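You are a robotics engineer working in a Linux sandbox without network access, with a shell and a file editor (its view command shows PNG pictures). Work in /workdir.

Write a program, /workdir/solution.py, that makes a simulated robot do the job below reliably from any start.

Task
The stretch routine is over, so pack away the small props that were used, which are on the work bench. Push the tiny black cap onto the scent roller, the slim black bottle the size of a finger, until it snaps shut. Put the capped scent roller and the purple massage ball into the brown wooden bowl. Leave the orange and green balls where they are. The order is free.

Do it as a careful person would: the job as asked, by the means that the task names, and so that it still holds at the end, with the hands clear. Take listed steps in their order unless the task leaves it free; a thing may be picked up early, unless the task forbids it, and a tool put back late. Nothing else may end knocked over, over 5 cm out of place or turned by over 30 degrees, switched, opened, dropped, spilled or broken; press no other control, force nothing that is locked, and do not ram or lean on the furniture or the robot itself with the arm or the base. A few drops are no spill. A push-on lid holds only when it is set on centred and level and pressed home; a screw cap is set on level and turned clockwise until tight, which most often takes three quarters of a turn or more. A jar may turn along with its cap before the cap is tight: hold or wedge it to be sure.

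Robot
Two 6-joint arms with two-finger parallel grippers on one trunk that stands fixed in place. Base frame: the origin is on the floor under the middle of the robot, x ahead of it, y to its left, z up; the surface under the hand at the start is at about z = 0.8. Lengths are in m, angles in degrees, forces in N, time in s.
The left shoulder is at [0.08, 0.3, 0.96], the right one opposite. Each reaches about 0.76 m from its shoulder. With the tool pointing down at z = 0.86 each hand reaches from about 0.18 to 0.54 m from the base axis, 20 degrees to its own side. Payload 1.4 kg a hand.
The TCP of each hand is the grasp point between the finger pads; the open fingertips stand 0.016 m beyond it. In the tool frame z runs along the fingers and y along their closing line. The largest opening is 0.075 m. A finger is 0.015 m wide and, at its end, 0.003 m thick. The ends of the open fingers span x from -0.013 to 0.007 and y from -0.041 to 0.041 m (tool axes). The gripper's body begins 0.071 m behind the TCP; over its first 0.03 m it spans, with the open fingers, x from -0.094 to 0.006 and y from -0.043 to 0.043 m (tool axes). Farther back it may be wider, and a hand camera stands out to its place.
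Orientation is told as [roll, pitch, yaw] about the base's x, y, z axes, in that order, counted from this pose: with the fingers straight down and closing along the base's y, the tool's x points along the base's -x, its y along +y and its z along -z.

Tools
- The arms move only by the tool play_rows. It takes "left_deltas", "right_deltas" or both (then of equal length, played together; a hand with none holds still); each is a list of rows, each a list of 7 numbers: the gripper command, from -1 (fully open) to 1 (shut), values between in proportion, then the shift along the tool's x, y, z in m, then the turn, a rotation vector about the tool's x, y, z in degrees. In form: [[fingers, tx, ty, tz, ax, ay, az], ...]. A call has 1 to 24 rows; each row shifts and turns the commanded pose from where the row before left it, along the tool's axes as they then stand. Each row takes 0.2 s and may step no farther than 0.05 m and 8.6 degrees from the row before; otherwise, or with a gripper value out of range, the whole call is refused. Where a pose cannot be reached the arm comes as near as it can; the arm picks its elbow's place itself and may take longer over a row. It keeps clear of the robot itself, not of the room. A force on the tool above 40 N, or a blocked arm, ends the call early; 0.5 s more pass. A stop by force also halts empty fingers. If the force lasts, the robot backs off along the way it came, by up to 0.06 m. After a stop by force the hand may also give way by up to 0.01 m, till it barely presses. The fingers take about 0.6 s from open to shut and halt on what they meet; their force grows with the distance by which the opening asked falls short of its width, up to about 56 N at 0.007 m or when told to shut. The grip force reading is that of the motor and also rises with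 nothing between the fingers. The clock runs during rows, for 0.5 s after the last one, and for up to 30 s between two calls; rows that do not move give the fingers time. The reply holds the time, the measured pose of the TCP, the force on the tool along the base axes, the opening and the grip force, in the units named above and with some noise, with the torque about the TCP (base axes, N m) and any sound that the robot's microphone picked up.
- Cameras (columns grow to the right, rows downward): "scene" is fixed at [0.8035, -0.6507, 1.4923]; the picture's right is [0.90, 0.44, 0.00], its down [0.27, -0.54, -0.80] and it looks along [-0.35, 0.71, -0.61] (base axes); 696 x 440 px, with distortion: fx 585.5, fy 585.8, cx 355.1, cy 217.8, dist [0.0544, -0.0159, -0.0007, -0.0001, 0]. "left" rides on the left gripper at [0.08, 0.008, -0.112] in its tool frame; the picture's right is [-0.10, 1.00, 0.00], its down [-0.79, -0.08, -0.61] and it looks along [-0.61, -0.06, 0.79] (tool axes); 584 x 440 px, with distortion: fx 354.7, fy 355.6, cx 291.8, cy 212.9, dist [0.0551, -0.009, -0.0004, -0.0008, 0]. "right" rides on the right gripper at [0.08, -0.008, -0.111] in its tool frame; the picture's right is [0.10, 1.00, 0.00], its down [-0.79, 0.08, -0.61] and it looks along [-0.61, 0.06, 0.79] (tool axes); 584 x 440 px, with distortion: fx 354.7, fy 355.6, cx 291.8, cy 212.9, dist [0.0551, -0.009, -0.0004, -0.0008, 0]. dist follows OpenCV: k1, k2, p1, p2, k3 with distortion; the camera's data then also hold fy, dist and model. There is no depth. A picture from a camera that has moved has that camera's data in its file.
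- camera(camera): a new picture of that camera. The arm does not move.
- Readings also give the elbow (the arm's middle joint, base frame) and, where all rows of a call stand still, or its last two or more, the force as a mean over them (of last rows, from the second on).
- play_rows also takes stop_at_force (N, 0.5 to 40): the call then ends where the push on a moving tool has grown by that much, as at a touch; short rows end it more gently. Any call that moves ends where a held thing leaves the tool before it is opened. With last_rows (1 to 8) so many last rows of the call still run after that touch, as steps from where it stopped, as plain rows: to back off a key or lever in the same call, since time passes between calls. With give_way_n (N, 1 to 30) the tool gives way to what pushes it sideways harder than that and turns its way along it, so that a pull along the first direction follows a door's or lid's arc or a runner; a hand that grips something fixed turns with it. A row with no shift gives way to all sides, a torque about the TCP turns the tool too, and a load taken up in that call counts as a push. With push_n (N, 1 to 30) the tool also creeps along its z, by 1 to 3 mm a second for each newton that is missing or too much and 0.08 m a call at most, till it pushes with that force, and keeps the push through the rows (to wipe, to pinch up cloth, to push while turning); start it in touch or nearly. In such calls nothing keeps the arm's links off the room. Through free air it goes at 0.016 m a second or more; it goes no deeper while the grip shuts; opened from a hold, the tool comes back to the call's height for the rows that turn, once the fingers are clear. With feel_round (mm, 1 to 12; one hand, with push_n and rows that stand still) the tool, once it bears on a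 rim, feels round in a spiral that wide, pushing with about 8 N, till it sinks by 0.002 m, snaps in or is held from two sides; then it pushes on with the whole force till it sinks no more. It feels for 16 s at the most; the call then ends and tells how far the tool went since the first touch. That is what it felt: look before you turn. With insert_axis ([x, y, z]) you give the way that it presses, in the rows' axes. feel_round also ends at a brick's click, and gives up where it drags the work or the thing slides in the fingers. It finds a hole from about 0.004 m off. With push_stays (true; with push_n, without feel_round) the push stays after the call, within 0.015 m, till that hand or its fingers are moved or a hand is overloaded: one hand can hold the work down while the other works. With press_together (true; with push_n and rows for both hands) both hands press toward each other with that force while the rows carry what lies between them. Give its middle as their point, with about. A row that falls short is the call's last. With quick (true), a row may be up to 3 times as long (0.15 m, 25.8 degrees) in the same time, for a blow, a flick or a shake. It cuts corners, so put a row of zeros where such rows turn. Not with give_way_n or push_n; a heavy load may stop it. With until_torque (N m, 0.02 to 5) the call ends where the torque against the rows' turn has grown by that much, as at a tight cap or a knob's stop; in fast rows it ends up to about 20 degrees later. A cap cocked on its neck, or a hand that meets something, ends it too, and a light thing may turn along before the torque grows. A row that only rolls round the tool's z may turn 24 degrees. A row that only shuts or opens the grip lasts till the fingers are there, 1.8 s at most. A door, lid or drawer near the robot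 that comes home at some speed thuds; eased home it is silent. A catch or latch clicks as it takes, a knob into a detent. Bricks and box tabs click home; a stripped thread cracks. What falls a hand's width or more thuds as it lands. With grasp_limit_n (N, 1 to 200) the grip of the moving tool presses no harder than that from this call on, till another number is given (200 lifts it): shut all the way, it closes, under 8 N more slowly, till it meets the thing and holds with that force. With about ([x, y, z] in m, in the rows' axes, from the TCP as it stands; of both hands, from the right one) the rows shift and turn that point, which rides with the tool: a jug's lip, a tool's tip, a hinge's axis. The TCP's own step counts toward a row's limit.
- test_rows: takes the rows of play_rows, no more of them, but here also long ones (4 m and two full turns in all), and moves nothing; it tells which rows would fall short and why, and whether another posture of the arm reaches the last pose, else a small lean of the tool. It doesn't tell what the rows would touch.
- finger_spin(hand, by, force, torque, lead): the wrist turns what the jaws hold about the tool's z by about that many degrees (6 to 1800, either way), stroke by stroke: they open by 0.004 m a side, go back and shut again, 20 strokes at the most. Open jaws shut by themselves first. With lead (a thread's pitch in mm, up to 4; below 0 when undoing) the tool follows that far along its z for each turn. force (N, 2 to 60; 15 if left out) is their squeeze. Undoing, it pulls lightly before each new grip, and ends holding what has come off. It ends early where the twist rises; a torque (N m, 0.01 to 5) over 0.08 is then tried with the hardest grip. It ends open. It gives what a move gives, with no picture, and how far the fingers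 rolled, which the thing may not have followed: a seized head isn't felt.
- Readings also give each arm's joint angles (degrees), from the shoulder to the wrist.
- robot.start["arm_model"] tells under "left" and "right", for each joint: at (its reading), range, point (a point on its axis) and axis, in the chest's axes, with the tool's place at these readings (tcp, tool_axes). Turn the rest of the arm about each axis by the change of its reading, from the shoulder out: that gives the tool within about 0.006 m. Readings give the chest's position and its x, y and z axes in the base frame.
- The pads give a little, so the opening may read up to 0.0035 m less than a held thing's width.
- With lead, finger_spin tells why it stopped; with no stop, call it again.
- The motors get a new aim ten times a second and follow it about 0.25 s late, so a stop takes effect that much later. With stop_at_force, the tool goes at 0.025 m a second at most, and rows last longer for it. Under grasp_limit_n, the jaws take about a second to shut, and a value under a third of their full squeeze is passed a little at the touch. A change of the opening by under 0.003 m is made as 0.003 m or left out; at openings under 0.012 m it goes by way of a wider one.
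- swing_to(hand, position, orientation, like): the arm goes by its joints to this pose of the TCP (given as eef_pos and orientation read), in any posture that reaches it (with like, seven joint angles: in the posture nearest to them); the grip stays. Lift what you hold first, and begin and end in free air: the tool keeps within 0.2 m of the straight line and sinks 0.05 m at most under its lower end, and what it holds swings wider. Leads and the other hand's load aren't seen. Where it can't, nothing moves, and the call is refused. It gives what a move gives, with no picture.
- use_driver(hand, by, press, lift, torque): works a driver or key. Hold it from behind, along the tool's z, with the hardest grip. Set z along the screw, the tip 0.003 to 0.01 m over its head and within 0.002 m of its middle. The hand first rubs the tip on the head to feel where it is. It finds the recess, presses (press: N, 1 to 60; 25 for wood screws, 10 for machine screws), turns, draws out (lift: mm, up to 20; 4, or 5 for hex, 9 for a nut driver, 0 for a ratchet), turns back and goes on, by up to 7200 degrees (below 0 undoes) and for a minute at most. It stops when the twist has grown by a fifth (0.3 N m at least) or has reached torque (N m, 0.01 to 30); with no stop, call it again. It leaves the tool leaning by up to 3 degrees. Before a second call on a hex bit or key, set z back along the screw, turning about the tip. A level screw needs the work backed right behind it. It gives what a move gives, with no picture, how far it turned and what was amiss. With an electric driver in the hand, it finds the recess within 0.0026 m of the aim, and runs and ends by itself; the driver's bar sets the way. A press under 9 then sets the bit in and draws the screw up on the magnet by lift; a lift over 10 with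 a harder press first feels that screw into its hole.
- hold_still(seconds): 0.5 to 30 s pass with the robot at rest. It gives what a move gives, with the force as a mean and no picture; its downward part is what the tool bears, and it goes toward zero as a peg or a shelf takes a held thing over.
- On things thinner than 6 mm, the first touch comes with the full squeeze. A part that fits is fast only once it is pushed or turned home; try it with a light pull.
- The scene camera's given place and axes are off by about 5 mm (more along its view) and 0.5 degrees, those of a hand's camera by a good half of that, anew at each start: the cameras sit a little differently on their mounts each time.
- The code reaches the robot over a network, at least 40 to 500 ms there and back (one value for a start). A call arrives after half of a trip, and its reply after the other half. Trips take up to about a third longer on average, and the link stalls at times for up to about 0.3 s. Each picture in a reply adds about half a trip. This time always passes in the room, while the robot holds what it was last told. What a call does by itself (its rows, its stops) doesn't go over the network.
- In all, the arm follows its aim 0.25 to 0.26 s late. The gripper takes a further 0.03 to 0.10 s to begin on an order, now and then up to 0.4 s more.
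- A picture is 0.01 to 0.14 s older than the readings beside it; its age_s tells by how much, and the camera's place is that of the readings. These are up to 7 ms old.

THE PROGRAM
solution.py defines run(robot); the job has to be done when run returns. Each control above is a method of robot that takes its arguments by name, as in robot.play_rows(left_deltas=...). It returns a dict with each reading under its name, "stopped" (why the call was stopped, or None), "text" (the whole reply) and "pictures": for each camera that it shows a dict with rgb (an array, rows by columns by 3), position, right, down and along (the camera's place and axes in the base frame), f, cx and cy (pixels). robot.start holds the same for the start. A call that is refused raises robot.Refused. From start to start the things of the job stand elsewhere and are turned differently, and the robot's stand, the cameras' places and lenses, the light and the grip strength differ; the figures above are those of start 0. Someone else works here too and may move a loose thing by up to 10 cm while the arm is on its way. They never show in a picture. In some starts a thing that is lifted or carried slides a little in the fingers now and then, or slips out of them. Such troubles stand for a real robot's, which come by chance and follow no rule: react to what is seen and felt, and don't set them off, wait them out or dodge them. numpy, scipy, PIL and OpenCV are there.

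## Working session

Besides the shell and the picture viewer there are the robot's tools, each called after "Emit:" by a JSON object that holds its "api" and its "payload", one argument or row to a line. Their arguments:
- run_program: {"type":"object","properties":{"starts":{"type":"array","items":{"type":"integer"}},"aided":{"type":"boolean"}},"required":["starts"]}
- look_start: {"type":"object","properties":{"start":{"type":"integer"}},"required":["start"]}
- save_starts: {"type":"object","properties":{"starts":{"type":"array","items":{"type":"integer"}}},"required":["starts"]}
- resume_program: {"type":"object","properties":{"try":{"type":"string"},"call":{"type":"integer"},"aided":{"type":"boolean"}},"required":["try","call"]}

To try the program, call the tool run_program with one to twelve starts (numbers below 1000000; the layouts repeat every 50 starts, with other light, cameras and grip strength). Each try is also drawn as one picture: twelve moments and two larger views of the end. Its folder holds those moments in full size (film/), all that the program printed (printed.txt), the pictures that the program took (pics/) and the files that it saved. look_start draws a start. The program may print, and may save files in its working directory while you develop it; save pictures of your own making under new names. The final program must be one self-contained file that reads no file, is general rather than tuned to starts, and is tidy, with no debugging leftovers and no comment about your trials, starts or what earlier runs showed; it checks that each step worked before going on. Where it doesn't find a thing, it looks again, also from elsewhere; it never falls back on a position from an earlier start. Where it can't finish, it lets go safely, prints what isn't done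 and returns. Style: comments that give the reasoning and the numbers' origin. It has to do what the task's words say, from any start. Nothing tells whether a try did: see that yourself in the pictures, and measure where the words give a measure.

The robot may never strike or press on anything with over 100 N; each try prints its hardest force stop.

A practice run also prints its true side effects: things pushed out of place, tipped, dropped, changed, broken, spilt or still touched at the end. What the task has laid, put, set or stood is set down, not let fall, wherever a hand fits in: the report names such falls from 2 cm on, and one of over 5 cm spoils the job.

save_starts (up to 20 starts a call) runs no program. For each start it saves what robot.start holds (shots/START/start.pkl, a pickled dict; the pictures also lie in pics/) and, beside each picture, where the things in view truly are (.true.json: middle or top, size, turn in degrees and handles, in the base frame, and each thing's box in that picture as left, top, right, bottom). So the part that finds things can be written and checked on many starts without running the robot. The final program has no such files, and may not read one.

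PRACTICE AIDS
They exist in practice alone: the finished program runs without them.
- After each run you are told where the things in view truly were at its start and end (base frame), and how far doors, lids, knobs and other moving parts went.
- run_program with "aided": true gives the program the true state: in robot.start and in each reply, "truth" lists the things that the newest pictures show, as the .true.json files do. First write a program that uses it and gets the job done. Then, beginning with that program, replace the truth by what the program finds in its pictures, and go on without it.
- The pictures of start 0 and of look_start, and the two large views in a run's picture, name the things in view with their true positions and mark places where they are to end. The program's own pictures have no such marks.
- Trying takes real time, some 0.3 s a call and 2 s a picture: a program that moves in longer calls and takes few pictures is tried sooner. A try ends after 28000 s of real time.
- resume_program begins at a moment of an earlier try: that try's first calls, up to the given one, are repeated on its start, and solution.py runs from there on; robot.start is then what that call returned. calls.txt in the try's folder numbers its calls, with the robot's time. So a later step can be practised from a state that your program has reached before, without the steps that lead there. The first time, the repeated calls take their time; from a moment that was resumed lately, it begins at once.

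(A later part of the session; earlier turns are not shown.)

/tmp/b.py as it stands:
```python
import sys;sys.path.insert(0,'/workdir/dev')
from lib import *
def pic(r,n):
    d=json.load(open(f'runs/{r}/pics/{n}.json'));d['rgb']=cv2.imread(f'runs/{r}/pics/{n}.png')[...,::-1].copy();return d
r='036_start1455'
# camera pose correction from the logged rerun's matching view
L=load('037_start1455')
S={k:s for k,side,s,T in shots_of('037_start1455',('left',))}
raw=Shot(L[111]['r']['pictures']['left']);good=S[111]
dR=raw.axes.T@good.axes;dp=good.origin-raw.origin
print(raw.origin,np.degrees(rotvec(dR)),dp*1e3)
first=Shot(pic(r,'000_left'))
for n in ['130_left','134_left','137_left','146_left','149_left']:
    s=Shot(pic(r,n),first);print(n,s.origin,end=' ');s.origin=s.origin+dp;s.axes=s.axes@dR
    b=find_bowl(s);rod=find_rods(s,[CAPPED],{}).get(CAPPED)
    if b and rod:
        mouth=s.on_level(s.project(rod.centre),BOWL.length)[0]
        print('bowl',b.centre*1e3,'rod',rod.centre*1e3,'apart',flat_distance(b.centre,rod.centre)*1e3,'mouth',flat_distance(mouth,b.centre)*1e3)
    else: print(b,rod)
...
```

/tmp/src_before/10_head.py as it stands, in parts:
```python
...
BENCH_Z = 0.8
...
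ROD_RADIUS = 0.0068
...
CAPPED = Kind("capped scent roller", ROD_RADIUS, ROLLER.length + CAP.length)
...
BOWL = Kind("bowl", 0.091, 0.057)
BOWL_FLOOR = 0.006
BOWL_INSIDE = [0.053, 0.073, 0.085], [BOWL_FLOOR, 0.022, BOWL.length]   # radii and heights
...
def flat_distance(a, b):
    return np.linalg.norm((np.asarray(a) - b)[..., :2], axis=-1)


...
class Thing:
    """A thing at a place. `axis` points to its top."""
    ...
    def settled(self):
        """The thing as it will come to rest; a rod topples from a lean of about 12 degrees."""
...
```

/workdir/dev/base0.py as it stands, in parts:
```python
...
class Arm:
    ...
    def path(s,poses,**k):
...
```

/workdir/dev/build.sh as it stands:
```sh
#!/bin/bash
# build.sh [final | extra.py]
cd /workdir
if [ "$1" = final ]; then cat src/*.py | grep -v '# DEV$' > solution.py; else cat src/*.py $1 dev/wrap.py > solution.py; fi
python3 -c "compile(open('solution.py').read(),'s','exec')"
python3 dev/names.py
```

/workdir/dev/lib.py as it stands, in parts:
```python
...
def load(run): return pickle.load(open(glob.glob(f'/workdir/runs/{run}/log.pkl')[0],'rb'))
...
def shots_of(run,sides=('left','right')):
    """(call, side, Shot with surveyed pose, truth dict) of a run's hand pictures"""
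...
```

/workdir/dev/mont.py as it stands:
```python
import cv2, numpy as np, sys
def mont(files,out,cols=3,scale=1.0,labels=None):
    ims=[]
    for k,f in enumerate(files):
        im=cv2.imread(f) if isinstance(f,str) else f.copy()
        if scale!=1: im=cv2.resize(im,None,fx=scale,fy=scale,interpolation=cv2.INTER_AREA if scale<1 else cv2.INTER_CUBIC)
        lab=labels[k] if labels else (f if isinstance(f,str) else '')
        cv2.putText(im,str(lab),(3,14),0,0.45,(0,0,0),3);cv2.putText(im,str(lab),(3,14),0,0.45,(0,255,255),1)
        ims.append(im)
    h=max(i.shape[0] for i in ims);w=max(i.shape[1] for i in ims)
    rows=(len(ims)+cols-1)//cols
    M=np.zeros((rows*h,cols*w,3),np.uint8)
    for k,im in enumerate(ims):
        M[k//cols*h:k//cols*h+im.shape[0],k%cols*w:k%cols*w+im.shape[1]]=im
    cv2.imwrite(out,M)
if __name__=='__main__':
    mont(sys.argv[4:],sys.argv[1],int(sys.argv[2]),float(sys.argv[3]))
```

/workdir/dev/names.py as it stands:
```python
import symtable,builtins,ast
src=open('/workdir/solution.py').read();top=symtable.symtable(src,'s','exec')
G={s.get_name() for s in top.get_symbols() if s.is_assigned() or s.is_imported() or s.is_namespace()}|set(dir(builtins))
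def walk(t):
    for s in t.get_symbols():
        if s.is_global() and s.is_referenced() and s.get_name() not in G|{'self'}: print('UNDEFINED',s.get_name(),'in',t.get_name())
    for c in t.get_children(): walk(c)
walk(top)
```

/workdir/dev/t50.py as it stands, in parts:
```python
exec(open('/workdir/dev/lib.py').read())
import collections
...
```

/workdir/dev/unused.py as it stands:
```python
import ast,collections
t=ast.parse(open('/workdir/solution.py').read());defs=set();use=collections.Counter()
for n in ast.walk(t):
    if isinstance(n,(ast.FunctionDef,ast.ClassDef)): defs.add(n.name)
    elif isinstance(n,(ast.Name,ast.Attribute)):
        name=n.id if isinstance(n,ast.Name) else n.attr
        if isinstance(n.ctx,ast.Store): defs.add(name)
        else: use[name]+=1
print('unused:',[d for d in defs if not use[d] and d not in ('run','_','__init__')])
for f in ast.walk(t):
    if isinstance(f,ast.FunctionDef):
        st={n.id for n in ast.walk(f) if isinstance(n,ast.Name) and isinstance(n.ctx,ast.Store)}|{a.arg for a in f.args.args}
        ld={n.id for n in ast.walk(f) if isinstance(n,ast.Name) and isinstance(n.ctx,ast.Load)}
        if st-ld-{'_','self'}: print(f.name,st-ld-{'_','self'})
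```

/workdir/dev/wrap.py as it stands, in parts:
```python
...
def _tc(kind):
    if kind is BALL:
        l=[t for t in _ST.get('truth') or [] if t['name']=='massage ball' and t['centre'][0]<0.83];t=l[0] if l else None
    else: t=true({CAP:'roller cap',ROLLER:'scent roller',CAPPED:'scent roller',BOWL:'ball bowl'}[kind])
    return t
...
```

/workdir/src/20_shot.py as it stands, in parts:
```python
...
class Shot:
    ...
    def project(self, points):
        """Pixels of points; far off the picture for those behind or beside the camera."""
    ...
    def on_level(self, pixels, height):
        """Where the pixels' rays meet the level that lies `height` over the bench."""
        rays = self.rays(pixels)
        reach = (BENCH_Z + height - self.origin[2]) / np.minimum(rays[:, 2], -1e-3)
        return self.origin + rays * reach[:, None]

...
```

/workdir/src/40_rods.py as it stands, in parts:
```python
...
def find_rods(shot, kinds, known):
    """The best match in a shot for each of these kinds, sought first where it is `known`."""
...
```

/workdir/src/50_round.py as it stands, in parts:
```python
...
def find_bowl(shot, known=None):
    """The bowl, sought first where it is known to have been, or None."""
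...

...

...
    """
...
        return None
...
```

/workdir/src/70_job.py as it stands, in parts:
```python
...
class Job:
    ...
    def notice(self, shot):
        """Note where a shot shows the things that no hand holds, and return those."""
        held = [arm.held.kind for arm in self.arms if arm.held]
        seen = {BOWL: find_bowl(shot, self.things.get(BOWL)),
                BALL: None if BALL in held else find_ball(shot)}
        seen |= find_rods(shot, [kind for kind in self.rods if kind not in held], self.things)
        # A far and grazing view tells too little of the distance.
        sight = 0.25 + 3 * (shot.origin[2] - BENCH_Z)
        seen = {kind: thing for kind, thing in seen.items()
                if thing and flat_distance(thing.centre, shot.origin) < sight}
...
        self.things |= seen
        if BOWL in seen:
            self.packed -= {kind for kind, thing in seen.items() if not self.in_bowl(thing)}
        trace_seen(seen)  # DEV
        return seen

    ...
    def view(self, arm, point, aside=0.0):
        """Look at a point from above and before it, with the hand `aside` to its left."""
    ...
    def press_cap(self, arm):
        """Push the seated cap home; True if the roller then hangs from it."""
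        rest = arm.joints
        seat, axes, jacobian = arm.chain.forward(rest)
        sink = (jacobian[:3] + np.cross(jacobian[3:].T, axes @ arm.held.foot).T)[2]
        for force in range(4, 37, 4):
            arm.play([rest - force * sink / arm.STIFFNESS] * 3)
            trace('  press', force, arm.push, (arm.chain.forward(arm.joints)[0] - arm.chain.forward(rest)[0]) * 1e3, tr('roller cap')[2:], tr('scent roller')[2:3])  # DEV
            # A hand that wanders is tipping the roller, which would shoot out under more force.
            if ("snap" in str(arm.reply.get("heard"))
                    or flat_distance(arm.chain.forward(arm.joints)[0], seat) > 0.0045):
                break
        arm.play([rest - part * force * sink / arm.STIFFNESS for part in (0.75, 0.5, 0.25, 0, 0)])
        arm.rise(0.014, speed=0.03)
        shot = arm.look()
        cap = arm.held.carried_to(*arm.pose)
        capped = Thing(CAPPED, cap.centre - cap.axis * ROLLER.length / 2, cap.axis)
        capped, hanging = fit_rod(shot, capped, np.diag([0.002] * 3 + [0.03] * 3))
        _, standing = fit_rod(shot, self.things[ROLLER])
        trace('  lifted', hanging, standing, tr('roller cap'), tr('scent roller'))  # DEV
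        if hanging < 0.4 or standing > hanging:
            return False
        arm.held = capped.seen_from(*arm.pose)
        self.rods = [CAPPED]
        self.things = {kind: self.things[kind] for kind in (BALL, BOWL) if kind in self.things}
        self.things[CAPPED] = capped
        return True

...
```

```bash
cd /workdir && python3 - <<'E'
p='src/50_round.py';s=open(p).read()
s=s.rstrip('\n')+'''


def on_bowl_floor(shot, bowl, rod):
    """Where a rod rests if a shot shows it through the bowl's mouth, or else None.

    Taken to rest on the bench, it comes out up to 3 cm too far off in a flat view.
    """
    heights = BOWL.length, BOWL_FLOOR + rod.settled().centre[2] - BENCH_Z
    mouth, centre = (shot.on_level(shot.project(rod.centre), height)[0] for height in heights)
    if flat_distance([mouth, centre], bowl.centre).max() > BOWL.radius - 2 * ROD_RADIUS:
        return None
    outward, floor_radius = (centre - bowl.centre) * [1, 1, 0], BOWL_INSIDE[0][0]
    excess = 1 - floor_radius / max(np.linalg.norm(outward), floor_radius)
    return Thing(rod.kind, centre - excess * outward, rod.axis)


'''
open(p,'w').write(s)
p='src/70_job.py';s=open(p).read()
old='''                if thing and flat_distance(thing.centre, shot.origin) < sight}
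        self.things |= seen
        if BOWL in seen:
'''
new='''                if thing and flat_distance(thing.centre, shot.origin) < sight}
        if BOWL in seen and CAPPED in seen:
            seen[CAPPED] = on_bowl_floor(shot, seen[BOWL], seen[CAPPED]) or seen[CAPPED]
        self.things |= seen
        if BOWL in seen:
'''
assert s.count(old)==1
open(p,'w').write(s.replace(old,new))
E
cat >> /tmp/b.py <<'E'
    f=on_bowl_floor(s,b,rod);print('    ->',f.centre*1e3,flat_distance(f.centre,b.centre)*1e3)
E
python3 /tmp/b.py; ls runs/*/log.pkl | wc -l; ls -d runs/03[0-7]_*; grep -n "score" dev/wrap.py; nproc
```

```text
[0.43 0.22 1.02] [-8.39  2.56 -2.4 ] [-18.93 -11.21 -11.02]
130_left [0.43 0.22 1.02] bowl [755.35 122.63 831.39] rod [825.05 121.61 806.8 ] apart 69.70306862994074 mouth 40.17057566949071
    -> [808.33 124.21 812.8 ] 52.99999999999999
134_left [0.43 0.22 1.02] bowl [755.86 122.48 831.55] rod [825.16 121.74 806.8 ] apart 69.30819097391742 mouth 37.89582319732448
    -> [808.83 124.25 812.8 ] 52.999999999999964
137_left [0.45 0.23 1.  ] bowl [754.92 122.34 828.72] rod [818.63 121.09 806.8 ] apart 63.71463900925367 mouth 48.092822751198895
    -> [806.06 124.16 812.8 ] 51.167658671909294
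146_left [0.43 0.22 1.02] bowl [755.27 119.07 831.62] rod [824.52 118.18 806.8 ] apart 69.26116581890173 mouth 40.2755808088227
    -> [808.24 120.85 812.8 ] 52.99999999999999
149_left [0.45 0.23 1.01] bowl [752.85 122.28 829.51] rod [818.07 122.09 806.8 ] apart 65.21737576561164 mouth 45.221651195137675
    -> [805.77 125.14 812.8 ] 52.99999999999996
103
runs/030_start11
runs/030_start18
runs/030_start24
runs/030_start32
runs/030_start33
runs/030_start38
runs/030_start39
runs/030_start9
runs/031_start24
runs/031_start51
runs/031_start56
runs/031_start58
runs/031_start67
runs/031_start69
runs/031_start73
runs/031_start83
runs/034_start204
runs/034_start207
runs/034_start62
runs/034_start77
runs/035_start40
runs/035_start41
runs/035_start42
runs/035_start43
runs/035_start44
runs/035_start45
runs/035_start46
runs/035_start47
runs/035_start48
runs/035_start49
runs/036_start1300
runs/036_start1352
runs/036_start1403
runs/036_start1455
runs/036_start1510
runs/036_start1563
runs/036_start1614
runs/036_start1666
runs/036_start1720
runs/036_start1771
runs/036_start1822
runs/036_start1875
runs/037_start1455
runs/037_start1563
runs/037_start1720
runs/037_start1771
2
```

```bash
cd /workdir && cat > /tmp/c.py <<'E'
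import sys;sys.path.insert(0,'/workdir/dev')
from lib import *
import os
runs=[p.split('/')[-2] for p in sorted(glob.glob('runs/0*/log.pkl'))][::-1][int(sys.argv[1])::2]
C=Counter();t0=time.time()
for r in runs:
    if time.time()-t0>480: break
    L=load(r)
    if not L[0]['r'].get('truth'): continue
    del L
    C['runs']+=1
    try:
      for k,side,s,T in shots_of(r):
        ro,bo=T.get('scent roller'),T.get('ball bowl')
        if ro is None or bo is None or k<40: continue
        b=find_bowl(s)
        if not b: continue
        rod=find_rods(s,[CAPPED],{}).get(CAPPED)
        if not rod: continue
        f=on_bowl_floor(s,b,rod);inside=bool(flat_distance(ro,bo)<0.08)
        C[(inside,f is not None)]+=1
        if inside!=(f is not None): print(r,k,inside,ro,bo,rod.centre,flat_distance(rod.centre,b.centre),flush=True)
    except Exception as e: print(r,'ERR',repr(e)[:80])
print(C)
E
(python3 /tmp/c.py 0 > /tmp/c0.txt 2>&1 &) ; timeout 570 python3 /tmp/c.py 1 > /tmp/c1.txt 2>&1; cat /tmp/c0.txt /tmp/c1.txt
```

```text
Traceback (most recent call last):
  File "/tmp/c.py", line 9, in <module>
    if not L[0]['r'].get('truth'): continue
           ~^^^
KeyError: 0
Traceback (most recent call last):
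  File "/tmp/c.py", line 9, in <module>
    if not L[0]['r'].get('truth'): continue
           ~^^^
KeyError: 0
```

```bash
cd /workdir && sed -i "s/if not L\[0\]\['r'\].get('truth'): continue/if not isinstance(L,list) or not L[0]['r'].get('truth'): continue/" /tmp/c.py && (python3 /tmp/c.py 0 > /tmp/c0.txt 2>&1 &) ; cd /workdir; timeout 570 python3 /tmp/c.py 1 > /tmp/c1.txt 2>&1; sleep 5; cat /tmp/c0.txt /tmp/c1.txt
```

```text
Traceback (most recent call last):
  File "/tmp/c.py", line 9, in <module>
    if not isinstance(L,list) or not L[0]['r'].get('truth'): continue
                                     ~~~~^^^^^
TypeError: tuple indices must be integers or slices, not str
Counter({(True, True): 103, 'runs': 48, (False, False): 38})
```

```bash
cd /workdir && dev/build.sh final && python3 dev/unused.py; awk 'length>100' solution.py | wc -l; grep -c "DEV\|trace" solution.py; diff dev/final_v1.py solution.py; cp solution.py dev/final_v2.py; md5sum solution.py; ls runs | sed 's/.*start//' | sort -n | uniq | tr '\n' ' '
```

```text
unused: []
0
0
932a933,946
> def on_bowl_floor(shot, bowl, rod):
>     """Where a rod rests if a shot shows it through the bowl's mouth, or else None.
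> 
>     Taken to rest on the bench, it comes out up to 3 cm too far off in a flat view.
>     """
>     heights = BOWL.length, BOWL_FLOOR + rod.settled().centre[2] - BENCH_Z
>     mouth, centre = (shot.on_level(shot.project(rod.centre), height)[0] for height in heights)
>     if flat_distance([mouth, centre], bowl.centre).max() > BOWL.radius - 2 * ROD_RADIUS:
>         return None
>     outward, floor_radius = (centre - bowl.centre) * [1, 1, 0], BOWL_INSIDE[0][0]
>     excess = 1 - floor_radius / max(np.linalg.norm(outward), floor_radius)
>     return Thing(rod.kind, centre - excess * outward, rod.axis)
> 
> 
1348a1363,1364
>         if BOWL in seen and CAPPED in seen:
>             seen[CAPPED] = on_bowl_floor(shot, seen[BOWL], seen[CAPPED]) or seen[CAPPED]
4a4dedeaa44a420c5edf5439d0f3b759  solution.py
0 1 2 3 4 5 6 7 8 9 10 11 12 13 14 15 16 17 18 19 20 21 22 23 24 25 26 27 28 29 30 31 32 33 34 35 36 37 38 39 40 41 42 43 44 45 46 47 48 49 51 55 56 58 62 67 69 73 77 83 105 204 207 1300 1352 1403 1455 1510 1563 1614 1666 1720 1771 1822 1875 
```

Emit:
{"api": "run_program", "payload": {
  "starts": [2005,2051,2104,2156,2207,2258,2309,2361,2412,2465,2517,2568]
}}

```text
start 2005: the program ran to its end; ended at 261 s after 146 calls; force stops 0; side effects: none; picture: runs/038_start2005/film.png
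truly, at the start (base frame, m): scent roller middle [0.743, -0.074, 0.824], turned 49.0 degrees; massage ball middle [0.489, -0.067, 0.831], turned -92.0 degrees; ball bowl middle [0.754, 0.123, 0.828], turned -90.0 degrees; roller cap middle [0.5, -0.17, 0.81], turned 0.0 degrees; add key middle [0.631, -0.355, 0.859], slid to -0.0 (shut 0.0, open 0.002); hold timer middle [0.625, -0.395, 0.829], turned -90.0 degrees; start key middle [0.631, -0.395, 0.859], slid to -0.0 (shut 0.0, open 0.002); clear key middle [0.631, -0.435, 0.859], slid to -0.0 (shut 0.0, open 0.002); strap ring middle [0.597, -0.495, 0.802], turned 0.0 degrees; sponge middle [0.725, -0.375, 0.816]; yoga block middle [0.715, 0.435, 0.838], turned -9.0 degrees; mat spray trigger middle [0.81, -0.369, 0.98], turned to -0.0 degrees (shut 0.0, open 20.0)
truly, at the end (base frame, m): scent roller middle [0.778, 0.087, 0.813], turned -42.0 degrees; massage ball middle [0.785, 0.138, 0.837], turned -101.0 degrees; ball bowl middle [0.754, 0.123, 0.828], turned -90.0 degrees; strap ring middle [0.597, -0.495, 0.802], turned 0.0 degrees; clear key middle [0.631, -0.435, 0.859], slid to -0.0 (shut 0.0, open 0.002); start key middle [0.631, -0.395, 0.859], slid to -0.0 (shut 0.0, open 0.002); hold timer middle [0.625, -0.395, 0.829], turned -90.0 degrees; add key middle [0.631, -0.355, 0.859], slid to -0.0 (shut 0.0, open 0.002); yoga block middle [0.715, 0.435, 0.838], turned -9.0 degrees; sponge middle [0.725, -0.375, 0.816]
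truly, parts that move: add key slides from 0 (shut) to 2 (open) mm: -0 at the start, -0 to -0 on the way, -0 at the end; start key slides from 0 (shut) to 2 (open) mm: -0 at the start, -0 to -0 on the way, -0 at the end; clear key slides from 0 (shut) to 2 (open) mm: -0 at the start, -0 to -0 on the way, -0 at the end; mat spray trigger turns from 0 (shut) to 20 (open) degrees: -0 at the start, -0 to -0 on the way, -0 at the end; middle bench drawer slides from 0 (shut) to 360 (open) mm: 0 at the start, 0 to 0 on the way, 0 at the end

start 2051: the program ran to its end; ended at 211 s after 119 calls; force stops 0; side effects: none; picture: runs/038_start2051/film.png
truly, at the start (base frame, m): scent roller middle [0.64, -0.18, 0.824], turned 42.0 degrees; massage ball middle [0.53, 0.038, 0.831], turned 42.0 degrees; ball bowl middle [0.5, 0.186, 0.828], turned 0.0 degrees; roller cap middle [0.4, -0.22, 0.81], turned 0.0 degrees; add key middle [0.531, -0.405, 0.859], slid to -0.0 (shut 0.0, open 0.002); start key middle [0.531, -0.445, 0.859], slid to -0.0 (shut 0.0, open 0.002); hold timer middle [0.525, -0.445, 0.829], turned -90.0 degrees; clear key middle [0.531, -0.485, 0.859], slid to -0.0 (shut 0.0, open 0.002); yoga block middle [0.615, 0.385, 0.838], turned -9.0 degrees; sponge middle [0.625, -0.425, 0.816]; mat spray trigger middle [0.71, -0.419, 0.98], turned to -0.0 degrees (shut 0.0, open 20.0); mat spray middle [0.74, -0.415, 0.912], turned 8.0 degrees; stretch strap middle [0.681, -0.599, 0.819], its own corners [[0.518, -0.565, 0.802], [0.711, -0.62, 0.801], [0.711, -0.62, 0.841], [0.518, -0.525, 0.802]], 21% lying open
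truly, at the end (base frame, m): scent roller middle [0.521, 0.181, 0.813], turned -98.0 degrees; massage ball middle [0.481, 0.216, 0.837], turned 47.0 degrees; ball bowl middle [0.5, 0.186, 0.828], turned 0.0 degrees; start key middle [0.531, -0.445, 0.859], slid to -0.0 (shut 0.0, open 0.002); add key middle [0.531, -0.405, 0.859], slid to -0.0 (shut 0.0, open 0.002); clear key middle [0.531, -0.485, 0.859], slid to -0.0 (shut 0.0, open 0.002); hold timer middle [0.525, -0.445, 0.829], turned -90.0 degrees; strap ring middle [0.497, -0.545, 0.802], turned 0.0 degrees; yoga block middle [0.615, 0.385, 0.838], turned -9.0 degrees; roller cap middle [0.492, 0.185, 0.813], turned -98.0 degrees; sponge middle [0.625, -0.425, 0.816]; mat spray trigger middle [0.71, -0.419, 0.98], turned to -0.0 degrees (shut 0.0, open 20.0); stretch strap middle [0.681, -0.599, 0.819], its own corners [[0.518, -0.565, 0.802], [0.711, -0.62, 0.801], [0.711, -0.62, 0.841], [0.518, -0.525, 0.802]], 21% lying open
truly, parts that move: add key slides from 0 (shut) to 2 (open) mm: -0 at the start, -0 to -0 on the way, -0 at the end; start key slides from 0 (shut) to 2 (open) mm: -0 at the start, -0 to -0 on the way, -0 at the end; clear key slides from 0 (shut) to 2 (open) mm: -0 at the start, -0 to -0 on the way, -0 at the end; mat spray trigger turns from 0 (shut) to 20 (open) degrees: -0 at the start, -0 to -0 on the way, -0 at the end

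start 2104: the program ran to its end; ended at 300 s after 158 calls; force stops 0; side effects: none; picture: runs/038_start2104/film.png
truly, at the start (base frame, m): scent roller middle [0.584, -0.17, 0.824], turned 0.0 degrees; massage ball middle [0.496, -0.034, 0.831], turned -21.0 degrees; ball bowl middle [0.584, 0.18, 0.828], turned 0.0 degrees; roller cap middle [0.65, -0.17, 0.81], turned 0.0 degrees; add key middle [0.781, -0.355, 0.859], slid to -0.0 (shut 0.0, open 0.002); hold timer middle [0.775, -0.395, 0.829], turned -90.0 degrees; start key middle [0.781, -0.395, 0.859], slid to -0.0 (shut 0.0, open 0.002); clear key middle [0.781, -0.435, 0.859], slid to -0.0 (shut 0.0, open 0.002); strap ring middle [0.747, -0.495, 0.802], turned 0.0 degrees
truly, at the end (base frame, m): scent roller middle [0.555, 0.154, 0.813], turned -179.0 degrees; massage ball middle [0.596, 0.176, 0.837], turned 14.0 degrees; ball bowl middle [0.584, 0.18, 0.828], turned 0.0 degrees; roller cap middle [0.554, 0.183, 0.813], turned -179.0 degrees
truly, parts that move: add key slides from 0 (shut) to 2 (open) mm: -0 at the start, -0 to -0 on the way, -0 at the end; start key slides from 0 (shut) to 2 (open) mm: -0 at the start, -0 to -0 on the way, -0 at the end; clear key slides from 0 (shut) to 2 (open) mm: -0 at the start, -0 to -0 on the way, -0 at the end; middle bench drawer slides from 0 (shut) to 360 (open) mm: 0 at the start, 0 to 0 on the way, 0 at the end; mat spray trigger turns from 0 (shut) to 20 (open) degrees: -0 at the start, -0 to -0 on the way, -0 at the end

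start 2156: the program ran to its end; ended at 181 s after 90 calls; force stops 0; side effects: none; picture: runs/038_start2156/film.png
truly, at the start (base frame, m): scent roller middle [0.503, -0.238, 0.824], turned 70.0 degrees; massage ball middle [0.382, -0.058, 0.831], turned -154.0 degrees; ball bowl middle [0.616, 0.183, 0.828], turned -1.0 degrees; add key middle [0.531, -0.355, 0.859], slid to -0.0 (shut 0.0, open 0.002); roller cap middle [0.4, -0.17, 0.81], turned 0.0 degrees; start key middle [0.531, -0.395, 0.859], slid to -0.0 (shut 0.0, open 0.002); hold timer middle [0.525, -0.395, 0.829], turned -90.0 degrees; clear key middle [0.531, -0.435, 0.859], slid to -0.0 (shut 0.0, open 0.002); strap ring middle [0.497, -0.495, 0.802], turned 0.0 degrees; sponge middle [0.625, -0.375, 0.816]; yoga block middle [0.615, 0.435, 0.838], turned -9.0 degrees; mat spray trigger middle [0.71, -0.369, 0.98], turned to -0.0 degrees (shut 0.0, open 20.0); mat spray middle [0.74, -0.365, 0.912], turned 8.0 degrees; stretch strap middle [0.681, -0.549, 0.819], its own corners [[0.518, -0.515, 0.802], [0.711, -0.57, 0.801], [0.711, -0.57, 0.841], [0.518, -0.475, 0.802]], 21% lying open
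truly, at the end (base frame, m): scent roller middle [0.651, 0.171, 0.813], turned 78.0 degrees; massage ball middle [0.587, 0.187, 0.837], turned -118.0 degrees; ball bowl middle [0.616, 0.183, 0.828], turned -1.0 degrees; clear key middle [0.531, -0.435, 0.859], slid to -0.0 (shut 0.0, open 0.002); start key middle [0.531, -0.395, 0.859], slid to -0.0 (shut 0.0, open 0.002); strap ring middle [0.497, -0.495, 0.802], turned 0.0 degrees; hold timer middle [0.525, -0.395, 0.829], turned -90.0 degrees; add key middle [0.531, -0.355, 0.859], slid to -0.0 (shut 0.0, open 0.002); yoga block middle [0.615, 0.435, 0.838], turned -9.0 degrees; sponge middle [0.625, -0.375, 0.816]; mat spray trigger middle [0.71, -0.369, 0.98], turned to -0.0 degrees (shut 0.0, open 20.0); stretch strap middle [0.681, -0.549, 0.819], its own corners [[0.518, -0.515, 0.802], [0.711, -0.57, 0.801], [0.711, -0.57, 0.841], [0.518, -0.475, 0.802]], 21% lying open; roller cap middle [0.623, 0.177, 0.813], turned -102.0 degrees; right bench drawer middle [0.45, -0.747, 0.668], slid to 0.0 (shut 0.0, open 0.36); resistance band middle [0.626, -0.704, 0.802], its own corners [[0.497, -0.785, 0.8], [0.69, -0.745, 0.805], [0.684, -0.628, 0.803], [0.491, -0.667, 0.8]], 29% lying open
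truly, parts that move: add key slides from 0 (shut) to 2 (open) mm: -0 at the start, -0 to -0 on the way, -0 at the end; start key slides from 0 (shut) to 2 (open) mm: -0 at the start, -0 to -0 on the way, -0 at the end; clear key slides from 0 (shut) to 2 (open) mm: -0 at the start, -0 to -0 on the way, -0 at the end; mat spray trigger turns from 0 (shut) to 20 (open) degrees: -0 at the start, -0 to -0 on the way, -0 at the end; right bench drawer slides from 0 (shut) to 360 (open) mm: 0 at the start, 0 to 0 on the way, 0 at the end

start 2207: the program ran to its end; ended at 218 s after 119 calls; force stops 0; side effects: none; picture: runs/038_start2207/film.png
truly, at the start (base frame, m): scent roller middle [0.529, -0.092, 0.824], turned 83.0 degrees; massage ball middle [0.519, -0.023, 0.831], turned 154.0 degrees; ball bowl middle [0.552, 0.164, 0.828], turned 15.0 degrees; roller cap middle [0.45, -0.22, 0.81], turned 0.0 degrees; add key middle [0.581, -0.405, 0.859], slid to -0.0 (shut 0.0, open 0.002); hold timer middle [0.575, -0.445, 0.829], turned -90.0 degrees; clear key middle [0.581, -0.485, 0.859], slid to -0.0 (shut 0.0, open 0.002); yoga block middle [0.665, 0.385, 0.838], turned -9.0 degrees; strap ring middle [0.547, -0.545, 0.802], turned 0.0 degrees; mat spray trigger middle [0.76, -0.419, 0.98], turned to -0.0 degrees (shut 0.0, open 20.0); mat spray middle [0.79, -0.415, 0.912], turned 8.0 degrees
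truly, at the end (base frame, m): scent roller middle [0.557, 0.184, 0.813], turned -32.0 degrees; massage ball middle [0.575, 0.157, 0.837], turned 169.0 degrees; ball bowl middle [0.552, 0.164, 0.828], turned 15.0 degrees; start key middle [0.581, -0.445, 0.859], slid to -0.0 (shut 0.0, open 0.002); add key middle [0.581, -0.405, 0.859], slid to -0.0 (shut 0.0, open 0.002); clear key middle [0.581, -0.485, 0.859], slid to -0.0 (shut 0.0, open 0.002); hold timer middle [0.575, -0.445, 0.829], turned -90.0 degrees; strap ring middle [0.547, -0.545, 0.802], turned 0.0 degrees; yoga block middle [0.665, 0.385, 0.838], turned -9.0 degrees; roller cap middle [0.542, 0.16, 0.813], turned -32.0 degrees
truly, parts that move: add key slides from 0 (shut) to 2 (open) mm: -0 at the start, -0 to -0 on the way, -0 at the end; clear key slides from 0 (shut) to 2 (open) mm: -0 at the start, -0 to -0 on the way, -0 at the end; mat spray trigger turns from 0 (shut) to 20 (open) degrees: -0 at the start, -0 to -0 on the way, -0 at the end; start key slides from 0 (shut) to 2 (open) mm: -0 at the start, -0 to -0 on the way, -0 at the end

start 2258: the program ran to its end; ended at 218 s after 125 calls; force stops 0; side effects: none; picture: runs/038_start2258/film.png
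truly, at the start (base frame, m): scent roller middle [0.642, -0.093, 0.824], turned -98.0 degrees; massage ball middle [0.422, 0.04, 0.831], turned -12.0 degrees; ball bowl middle [0.659, 0.183, 0.828], turned -89.0 degrees; roller cap middle [0.45, -0.17, 0.81], turned 0.0 degrees; add key middle [0.581, -0.355, 0.859], slid to -0.0 (shut 0.0, open 0.002); start key middle [0.581, -0.395, 0.859], slid to -0.0 (shut 0.0, open 0.002); hold timer middle [0.575, -0.395, 0.829], turned -90.0 degrees; clear key middle [0.581, -0.435, 0.859], slid to -0.0 (shut 0.0, open 0.002); strap ring middle [0.547, -0.495, 0.802], turned 0.0 degrees; sponge middle [0.675, -0.375, 0.816]; yoga block middle [0.665, 0.435, 0.838], turned -9.0 degrees; mat spray trigger middle [0.76, -0.369, 0.98], turned to -0.0 degrees (shut 0.0, open 20.0); mat spray middle [0.79, -0.365, 0.912], turned 8.0 degrees; stretch strap middle [0.731, -0.549, 0.819], its own corners [[0.568, -0.515, 0.802], [0.761, -0.57, 0.801], [0.761, -0.57, 0.841], [0.568, -0.475, 0.802]], 21% lying open
truly, at the end (base frame, m): scent roller middle [0.676, 0.185, 0.813], turned -83.0 degrees; massage ball middle [0.636, 0.215, 0.837], turned -4.0 degrees; ball bowl middle [0.659, 0.183, 0.828], turned -89.0 degrees; clear key middle [0.581, -0.435, 0.859], slid to -0.0 (shut 0.0, open 0.002); strap ring middle [0.547, -0.495, 0.802], turned 0.0 degrees; start key middle [0.581, -0.395, 0.859], slid to -0.0 (shut 0.0, open 0.002); hold timer middle [0.575, -0.395, 0.829], turned -90.0 degrees; add key middle [0.581, -0.355, 0.859], slid to -0.0 (shut 0.0, open 0.002); yoga block middle [0.665, 0.435, 0.838], turned -9.0 degrees; sponge middle [0.675, -0.375, 0.816]; roller cap middle [0.647, 0.182, 0.813], turned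 -83.0 degrees
truly, parts that move: add key slides from 0 (shut) to 2 (open) mm: -0 at the start, -0 to -0 on the way, -0 at the end; start key slides from 0 (shut) to 2 (open) mm: -0 at the start, -0 to -0 on the way, -0 at the end; clear key slides from 0 (shut) to 2 (open) mm: -0 at the start, -0 to -0 on the way, -0 at the end; mat spray trigger turns from 0 (shut) to 20 (open) degrees: -0 at the start, -0 to -0 on the way, -0 at the end; middle bench drawer slides from 0 (shut) to 360 (open) mm: 0 at the start, 0 to 0 on the way, 0 at the end

start 2309: the program ran to its end; ended at 249 s after 120 calls; force stops 0; side effects: none; picture: runs/038_start2309/film.png
truly, at the start (base frame, m): scent roller middle [0.677, -0.167, 0.824], turned -176.0 degrees; massage ball middle [0.419, 0.014, 0.831], turned -99.0 degrees; ball bowl middle [0.731, 0.143, 0.828], turned 140.0 degrees; roller cap middle [0.5, -0.17, 0.81], turned 0.0 degrees; add key middle [0.631, -0.355, 0.859], slid to -0.0 (shut 0.0, open 0.002); hold timer middle [0.625, -0.395, 0.829], turned -90.0 degrees; start key middle [0.631, -0.395, 0.859], slid to -0.0 (shut 0.0, open 0.002); clear key middle [0.631, -0.435, 0.859], slid to -0.0 (shut 0.0, open 0.002); strap ring middle [0.597, -0.495, 0.802], turned 0.0 degrees; sponge middle [0.725, -0.375, 0.816]; yoga block middle [0.715, 0.435, 0.838], turned -9.0 degrees; mat spray trigger middle [0.81, -0.369, 0.98], turned to -0.0 degrees (shut 0.0, open 20.0)
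truly, at the end (base frame, m): scent roller middle [0.756, 0.136, 0.813], turned 76.0 degrees; massage ball middle [0.692, 0.152, 0.837], turned -80.0 degrees; ball bowl middle [0.731, 0.143, 0.828], turned 140.0 degrees; strap ring middle [0.597, -0.495, 0.802], turned 0.0 degrees; clear key middle [0.631, -0.435, 0.859], slid to -0.0 (shut 0.0, open 0.002); start key middle [0.631, -0.395, 0.859], slid to -0.0 (shut 0.0, open 0.002); hold timer middle [0.625, -0.395, 0.829], turned -90.0 degrees; add key middle [0.631, -0.355, 0.859], slid to -0.0 (shut 0.0, open 0.002); yoga block middle [0.715, 0.435, 0.838], turned -9.0 degrees; sponge middle [0.725, -0.375, 0.816]
truly, parts that move: add key slides from 0 (shut) to 2 (open) mm: -0 at the start, -0 to -0 on the way, -0 at the end; start key slides from 0 (shut) to 2 (open) mm: -0 at the start, -0 to -0 on the way, -0 at the end; clear key slides from 0 (shut) to 2 (open) mm: -0 at the start, -0 to -0 on the way, -0 at the end; mat spray trigger turns from 0 (shut) to 20 (open) degrees: -0 at the start, -0 to -0 on the way, -0 at the end; middle bench drawer slides from 0 (shut) to 360 (open) mm: 0 at the start, 0 to 0 on the way, 0 at the end

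start 2361: the program ran to its end; ended at 192 s after 92 calls; force stops 0; side effects: none; picture: runs/038_start2361/film.png
truly, at the start (base frame, m): scent roller middle [0.422, -0.17, 0.824], turned 0.0 degrees; massage ball middle [0.475, -0.031, 0.831], turned 173.0 degrees; ball bowl middle [0.422, 0.18, 0.828], turned 0.0 degrees; roller cap middle [0.45, -0.17, 0.81], turned 0.0 degrees; hold timer middle [0.575, -0.395, 0.829], turned -90.0 degrees; strap ring middle [0.547, -0.495, 0.802], turned 0.0 degrees; sponge middle [0.675, -0.375, 0.816]; yoga block middle [0.665, 0.435, 0.838], turned -9.0 degrees; stretch strap middle [0.731, -0.549, 0.819], its own corners [[0.568, -0.515, 0.802], [0.761, -0.57, 0.801], [0.761, -0.57, 0.841], [0.568, -0.475, 0.802]], 21% lying open; massage ball middle [0.802, -0.14, 0.831], turned 0.0 degrees
truly, at the end (base frame, m): scent roller middle [0.407, 0.214, 0.813], turned 75.0 degrees; massage ball middle [0.429, 0.169, 0.837], turned 164.0 degrees; ball bowl middle [0.422, 0.18, 0.828], turned 0.0 degrees; strap ring middle [0.547, -0.495, 0.802], turned 0.0 degrees; hold timer middle [0.575, -0.395, 0.829], turned -90.0 degrees; roller cap middle [0.435, 0.207, 0.813], turned 75.0 degrees; yoga block middle [0.665, 0.435, 0.838], turned -9.0 degrees; sponge middle [0.675, -0.375, 0.816]
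truly, parts that move: middle bench drawer slides from 0 (shut) to 360 (open) mm: 0 at the start, 0 to 0 on the way, 0 at the end; add key slides from 0 (shut) to 2 (open) mm: -0 at the start, -0 to -0 on the way, -0 at the end; clear key slides from 0 (shut) to 2 (open) mm: -0 at the start, -0 to -0 on the way, -0 at the end; start key slides from 0 (shut) to 2 (open) mm: -0 at the start, -0 to -0 on the way, -0 at the end; mat spray trigger turns from 0 (shut) to 20 (open) degrees: -0 at the start, -0 to -0 on the way, -0 at the end

start 2412: the program ran to its end; ended at 189 s after 93 calls; force stops 0; side effects: none; picture: runs/038_start2412/film.png
truly, at the start (base frame, m): scent roller middle [0.374, -0.12, 0.824], turned 0.0 degrees; massage ball middle [0.424, 0.064, 0.831], turned -80.0 degrees; ball bowl middle [0.374, 0.23, 0.828], turned 0.0 degrees; add key middle [0.581, -0.305, 0.859], slid to -0.0 (shut 0.0, open 0.002); start key middle [0.581, -0.345, 0.859], slid to -0.0 (shut 0.0, open 0.002); hold timer middle [0.575, -0.345, 0.829], turned -90.0 degrees; roller cap middle [0.45, -0.12, 0.81], turned 0.0 degrees; clear key middle [0.581, -0.385, 0.859], slid to -0.0 (shut 0.0, open 0.002); strap ring middle [0.547, -0.445, 0.802], turned 0.0 degrees; sponge middle [0.675, -0.325, 0.816]; yoga block middle [0.665, 0.485, 0.838], turned -9.0 degrees; stretch strap middle [0.731, -0.499, 0.819], its own corners [[0.568, -0.465, 0.802], [0.761, -0.52, 0.801], [0.761, -0.52, 0.841], [0.568, -0.425, 0.802]], 21% lying open; massage ball middle [0.754, -0.09, 0.831], turned 0.0 degrees
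truly, at the end (base frame, m): scent roller middle [0.35, 0.234, 0.813], turned 78.0 degrees; massage ball middle [0.382, 0.26, 0.837], turned -142.0 degrees; ball bowl middle [0.374, 0.23, 0.828], turned 0.0 degrees; roller cap middle [0.379, 0.228, 0.813], turned 78.0 degrees; strap ring middle [0.547, -0.445, 0.802], turned 0.0 degrees; clear key middle [0.581, -0.385, 0.859], slid to -0.0 (shut 0.0, open 0.002); start key middle [0.581, -0.345, 0.859], slid to -0.0 (shut 0.0, open 0.002); hold timer middle [0.575, -0.345, 0.829], turned -90.0 degrees; add key middle [0.581, -0.305, 0.859], slid to -0.0 (shut 0.0, open 0.002); yoga block middle [0.665, 0.485, 0.838], turned -9.0 degrees; sponge middle [0.675, -0.325, 0.816]; right bench drawer middle [0.5, -0.697, 0.668], slid to 0.0 (shut 0.0, open 0.36)
truly, parts that move: add key slides from 0 (shut) to 2 (open) mm: -0 at the start, -0 to -0 on the way, -0 at the end; start key slides from 0 (shut) to 2 (open) mm: -0 at the start, -0 to -0 on the way, -0 at the end; clear key slides from 0 (shut) to 2 (open) mm: -0 at the start, -0 to -0 on the way, -0 at the end; middle bench drawer slides from 0 (shut) to 360 (open) mm: 0 at the start, 0 to 0 on the way, 0 at the end; right bench drawer slides from 0 (shut) to 360 (open) mm: 0 at the start, 0 to 0 on the way, 0 at the end

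start 2465: the program ran to its end; ended at 235 s after 116 calls; force stops 0; side effects: none; picture: runs/038_start2465/film.png
truly, at the start (base frame, m): scent roller middle [0.603, -0.257, 0.824], turned 66.0 degrees; massage ball middle [0.526, -0.083, 0.831], turned 42.0 degrees; ball bowl middle [0.544, 0.216, 0.828], turned 81.0 degrees; roller cap middle [0.45, -0.17, 0.81], turned 0.0 degrees; add key middle [0.581, -0.355, 0.859], slid to -0.0 (shut 0.0, open 0.002); start key middle [0.581, -0.395, 0.859], slid to -0.0 (shut 0.0, open 0.002); hold timer middle [0.575, -0.395, 0.829], turned -90.0 degrees; clear key middle [0.581, -0.435, 0.859], slid to -0.0 (shut 0.0, open 0.002); strap ring middle [0.547, -0.495, 0.802], turned 0.0 degrees; sponge middle [0.675, -0.375, 0.816]; yoga block middle [0.665, 0.435, 0.838], turned -9.0 degrees; stretch strap middle [0.731, -0.549, 0.819], its own corners [[0.568, -0.515, 0.802], [0.761, -0.57, 0.801], [0.761, -0.57, 0.841], [0.568, -0.475, 0.802]], 21% lying open
truly, at the end (base frame, m): scent roller middle [0.545, 0.238, 0.813], turned -8.0 degrees; massage ball middle [0.507, 0.223, 0.837], turned 73.0 degrees; ball bowl middle [0.544, 0.216, 0.828], turned 80.0 degrees; clear key middle [0.581, -0.435, 0.859], slid to -0.0 (shut 0.0, open 0.002); strap ring middle [0.547, -0.495, 0.802], turned 0.0 degrees; start key middle [0.581, -0.395, 0.859], slid to -0.0 (shut 0.0, open 0.002); hold timer middle [0.575, -0.395, 0.829], turned -90.0 degrees; add key middle [0.581, -0.355, 0.859], slid to -0.0 (shut 0.0, open 0.002); roller cap middle [0.541, 0.21, 0.813], turned -7.0 degrees; yoga block middle [0.665, 0.435, 0.838], turned -9.0 degrees; sponge middle [0.675, -0.375, 0.816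]
truly, parts that move: add key slides from 0 (shut) to 2 (open) mm: -0 at the start, -0 to -0 on the way, -0 at the end; start key slides from 0 (shut) to 2 (open) mm: -0 at the start, -0 to -0 on the way, -0 at the end; clear key slides from 0 (shut) to 2 (open) mm: -0 at the start, -0 to -0 on the way, -0 at the end; mat spray trigger turns from 0 (shut) to 20 (open) degrees: -0 at the start, -0 to -0 on the way, -0 at the end

start 2517: the program ran to its end; ended at 228 s after 113 calls; force stops 0; side effects: none; picture: runs/038_start2517/film.png
truly, at the start (base frame, m): scent roller middle [0.585, -0.198, 0.824], turned -88.0 degrees; massage ball middle [0.486, -0.058, 0.831], turned 7.0 degrees; ball bowl middle [0.626, 0.151, 0.828], turned 143.0 degrees; roller cap middle [0.45, -0.17, 0.81], turned 0.0 degrees; add key middle [0.581, -0.355, 0.859], slid to -0.0 (shut 0.0, open 0.002); start key middle [0.581, -0.395, 0.859], slid to -0.0 (shut 0.0, open 0.002); hold timer middle [0.575, -0.395, 0.829], turned -90.0 degrees; clear key middle [0.581, -0.435, 0.859], slid to -0.0 (shut 0.0, open 0.002); strap ring middle [0.547, -0.495, 0.802], turned 0.0 degrees; sponge middle [0.675, -0.375, 0.816]; yoga block middle [0.665, 0.435, 0.838], turned -9.0 degrees; mat spray trigger middle [0.76, -0.369, 0.98], turned to -0.0 degrees (shut 0.0, open 20.0); mat spray middle [0.79, -0.365, 0.912], turned 8.0 degrees; stretch strap middle [0.731, -0.549, 0.819], its own corners [[0.568, -0.515, 0.802], [0.761, -0.57, 0.801], [0.761, -0.57, 0.841], [0.568, -0.475, 0.802]], 21% lying open
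truly, at the end (base frame, m): scent roller middle [0.637, 0.129, 0.813], turned 2.0 degrees; massage ball middle [0.606, 0.158, 0.837], turned 37.0 degrees; ball bowl middle [0.626, 0.151, 0.828], turned 143.0 degrees; clear key middle [0.581, -0.435, 0.859], slid to -0.0 (shut 0.0, open 0.002); strap ring middle [0.547, -0.495, 0.802], turned 0.0 degrees; start key middle [0.581, -0.395, 0.859], slid to -0.0 (shut 0.0, open 0.002); hold timer middle [0.575, -0.395, 0.829], turned -90.0 degrees; add key middle [0.581, -0.355, 0.859], slid to -0.0 (shut 0.0, open 0.002); yoga block middle [0.665, 0.435, 0.838], turned -9.0 degrees; sponge middle [0.675, -0.375, 0.816]; roller cap middle [0.636, 0.157, 0.813], turned -178.0 degrees
truly, parts that move: add key slides from 0 (shut) to 2 (open) mm: -0 at the start, -0 to -0 on the way, -0 at the end; start key slides from 0 (shut) to 2 (open) mm: -0 at the start, -0 to -0 on the way, -0 at the end; clear key slides from 0 (shut) to 2 (open) mm: -0 at the start, -0 to -0 on the way, -0 at the end; mat spray trigger turns from 0 (shut) to 20 (open) degrees: -0 at the start, -0 to -0 on the way, -0 at the end

start 2568: the program ran to its end; ended at 224 s after 119 calls; force stops 0; side effects: none; picture: runs/038_start2568/film.png
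truly, at the start (base frame, m): scent roller middle [0.669, -0.009, 0.824], turned 64.0 degrees; massage ball middle [0.44, 0.103, 0.831], turned 49.0 degrees; ball bowl middle [0.746, 0.225, 0.828], turned -118.0 degrees; strap ring middle [0.647, -0.395, 0.802], turned 0.0 degrees; hold timer middle [0.675, -0.295, 0.829], turned -90.0 degrees; start key middle [0.681, -0.295, 0.859], slid to -0.0 (shut 0.0, open 0.002); clear key middle [0.681, -0.335, 0.859], slid to -0.0 (shut 0.0, open 0.002); roller cap middle [0.55, -0.07, 0.81], turned 0.0 degrees; add key middle [0.681, -0.255, 0.859], slid to -0.0 (shut 0.0, open 0.002); middle bench drawer middle [0.6, 0.1, 0.668], slid to 0.0 (shut 0.0, open 0.36); sponge middle [0.775, -0.275, 0.816]; yoga block middle [0.765, 0.535, 0.838], turned -9.0 degrees
truly, at the end (base frame, m): scent roller middle [0.778, 0.222, 0.813], turned 58.0 degrees; massage ball middle [0.721, 0.227, 0.837], turned 74.0 degrees; ball bowl middle [0.746, 0.225, 0.828], turned -118.0 degrees; strap ring middle [0.647, -0.395, 0.802], turned 0.0 degrees; clear key middle [0.681, -0.335, 0.859], slid to -0.0 (shut 0.0, open 0.002); start key middle [0.681, -0.295, 0.859], slid to -0.0 (shut 0.0, open 0.002); hold timer middle [0.675, -0.295, 0.829], turned -90.0 degrees; add key middle [0.681, -0.255, 0.859], slid to -0.0 (shut 0.0, open 0.002)
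truly, parts that move: start key slides from 0 (shut) to 2 (open) mm: -0 at the start, -0 to -0 on the way, -0 at the end; clear key slides from 0 (shut) to 2 (open) mm: -0 at the start, -0 to -0 on the way, -0 at the end; add key slides from 0 (shut) to 2 (open) mm: -0 at the start, -0 to -0 on the way, -0 at the end; middle bench drawer slides from 0 (shut) to 360 (open) mm: 0 at the start, 0 to 0 on the way, 0 at the end; mat spray trigger turns from 0 (shut) to 20 (open) degrees: -0 at the start, -0 to -0 on the way, -0 at the end
```

```bash
cd /workdir && for r in runs/038_*; do echo "$r: [$(cat $r/printed.txt 2>/dev/null | tr '\n' ' ')] $(cmp $r/solution.py solution.py && echo same)"; done
cat > /tmp/a.py <<'E'
import sys,glob;sys.path.insert(0,'/workdir/dev')
import cv2,numpy as np
from mont import mont
R=sorted(glob.glob('runs/038_*'))
mont([sorted(glob.glob(r+'/film/*.png'))[-1] for r in R],'/tmp/m.png',4,0.7,[r[5:] for r in R])
ims=[];lab=[]
for r in ['038_start2005','038_start2309','038_start2568','036_start1563','036_start1720','036_start1771']:
    P=sorted(glob.glob(f'runs/{r}/pics/*_left.png'))
    print(r,[p[-12:-9] for p in P])
E
python3 /tmp/a.py
```

```text
runs/038_start2005: [] same
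runs/038_start2051: [] same
runs/038_start2104: [] same
runs/038_start2156: [] same
runs/038_start2207: [] same
runs/038_start2258: [] same
runs/038_start2309: [] same
runs/038_start2361: [] same
runs/038_start2412: [] same
runs/038_start2465: [] same
runs/038_start2517: [] same
runs/038_start2568: [] same
038_start2005 ['000', '096', '099', '103', '107', '109', '112', '115', '119', '123', '129', '131', '134', '140', '143', '146', '150', '152', '157', '161', '165', '168', '171', '176']
038_start2309 ['000', '097', '100', '103', '106', '108', '113', '118', '120', '125', '127', '129', '132', '134', '138', '142', '144', '149']
038_start2568 ['000', '093', '095', '098', '100', '105', '110', '112', '115', '117', '122', '124', '126', '129', '131', '135', '139', '141', '146']
036_start1563 ['000', '087', '089', '094', '096', '101', '106', '108', '115', '117', '119', '122', '124', '129', '132', '135', '139']
036_start1720 ['000', '091', '093', '097', '099', '104', '109', '111', '116', '119', '121', '151', '153', '157', '159', '163', '167', '169', '171', '174', '178']
036_start1771 ['000', '094', '096', '100', '102', '107', '112', '114', '119', '121', '124', '127', '130', '134', '138', '140', '145']
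```

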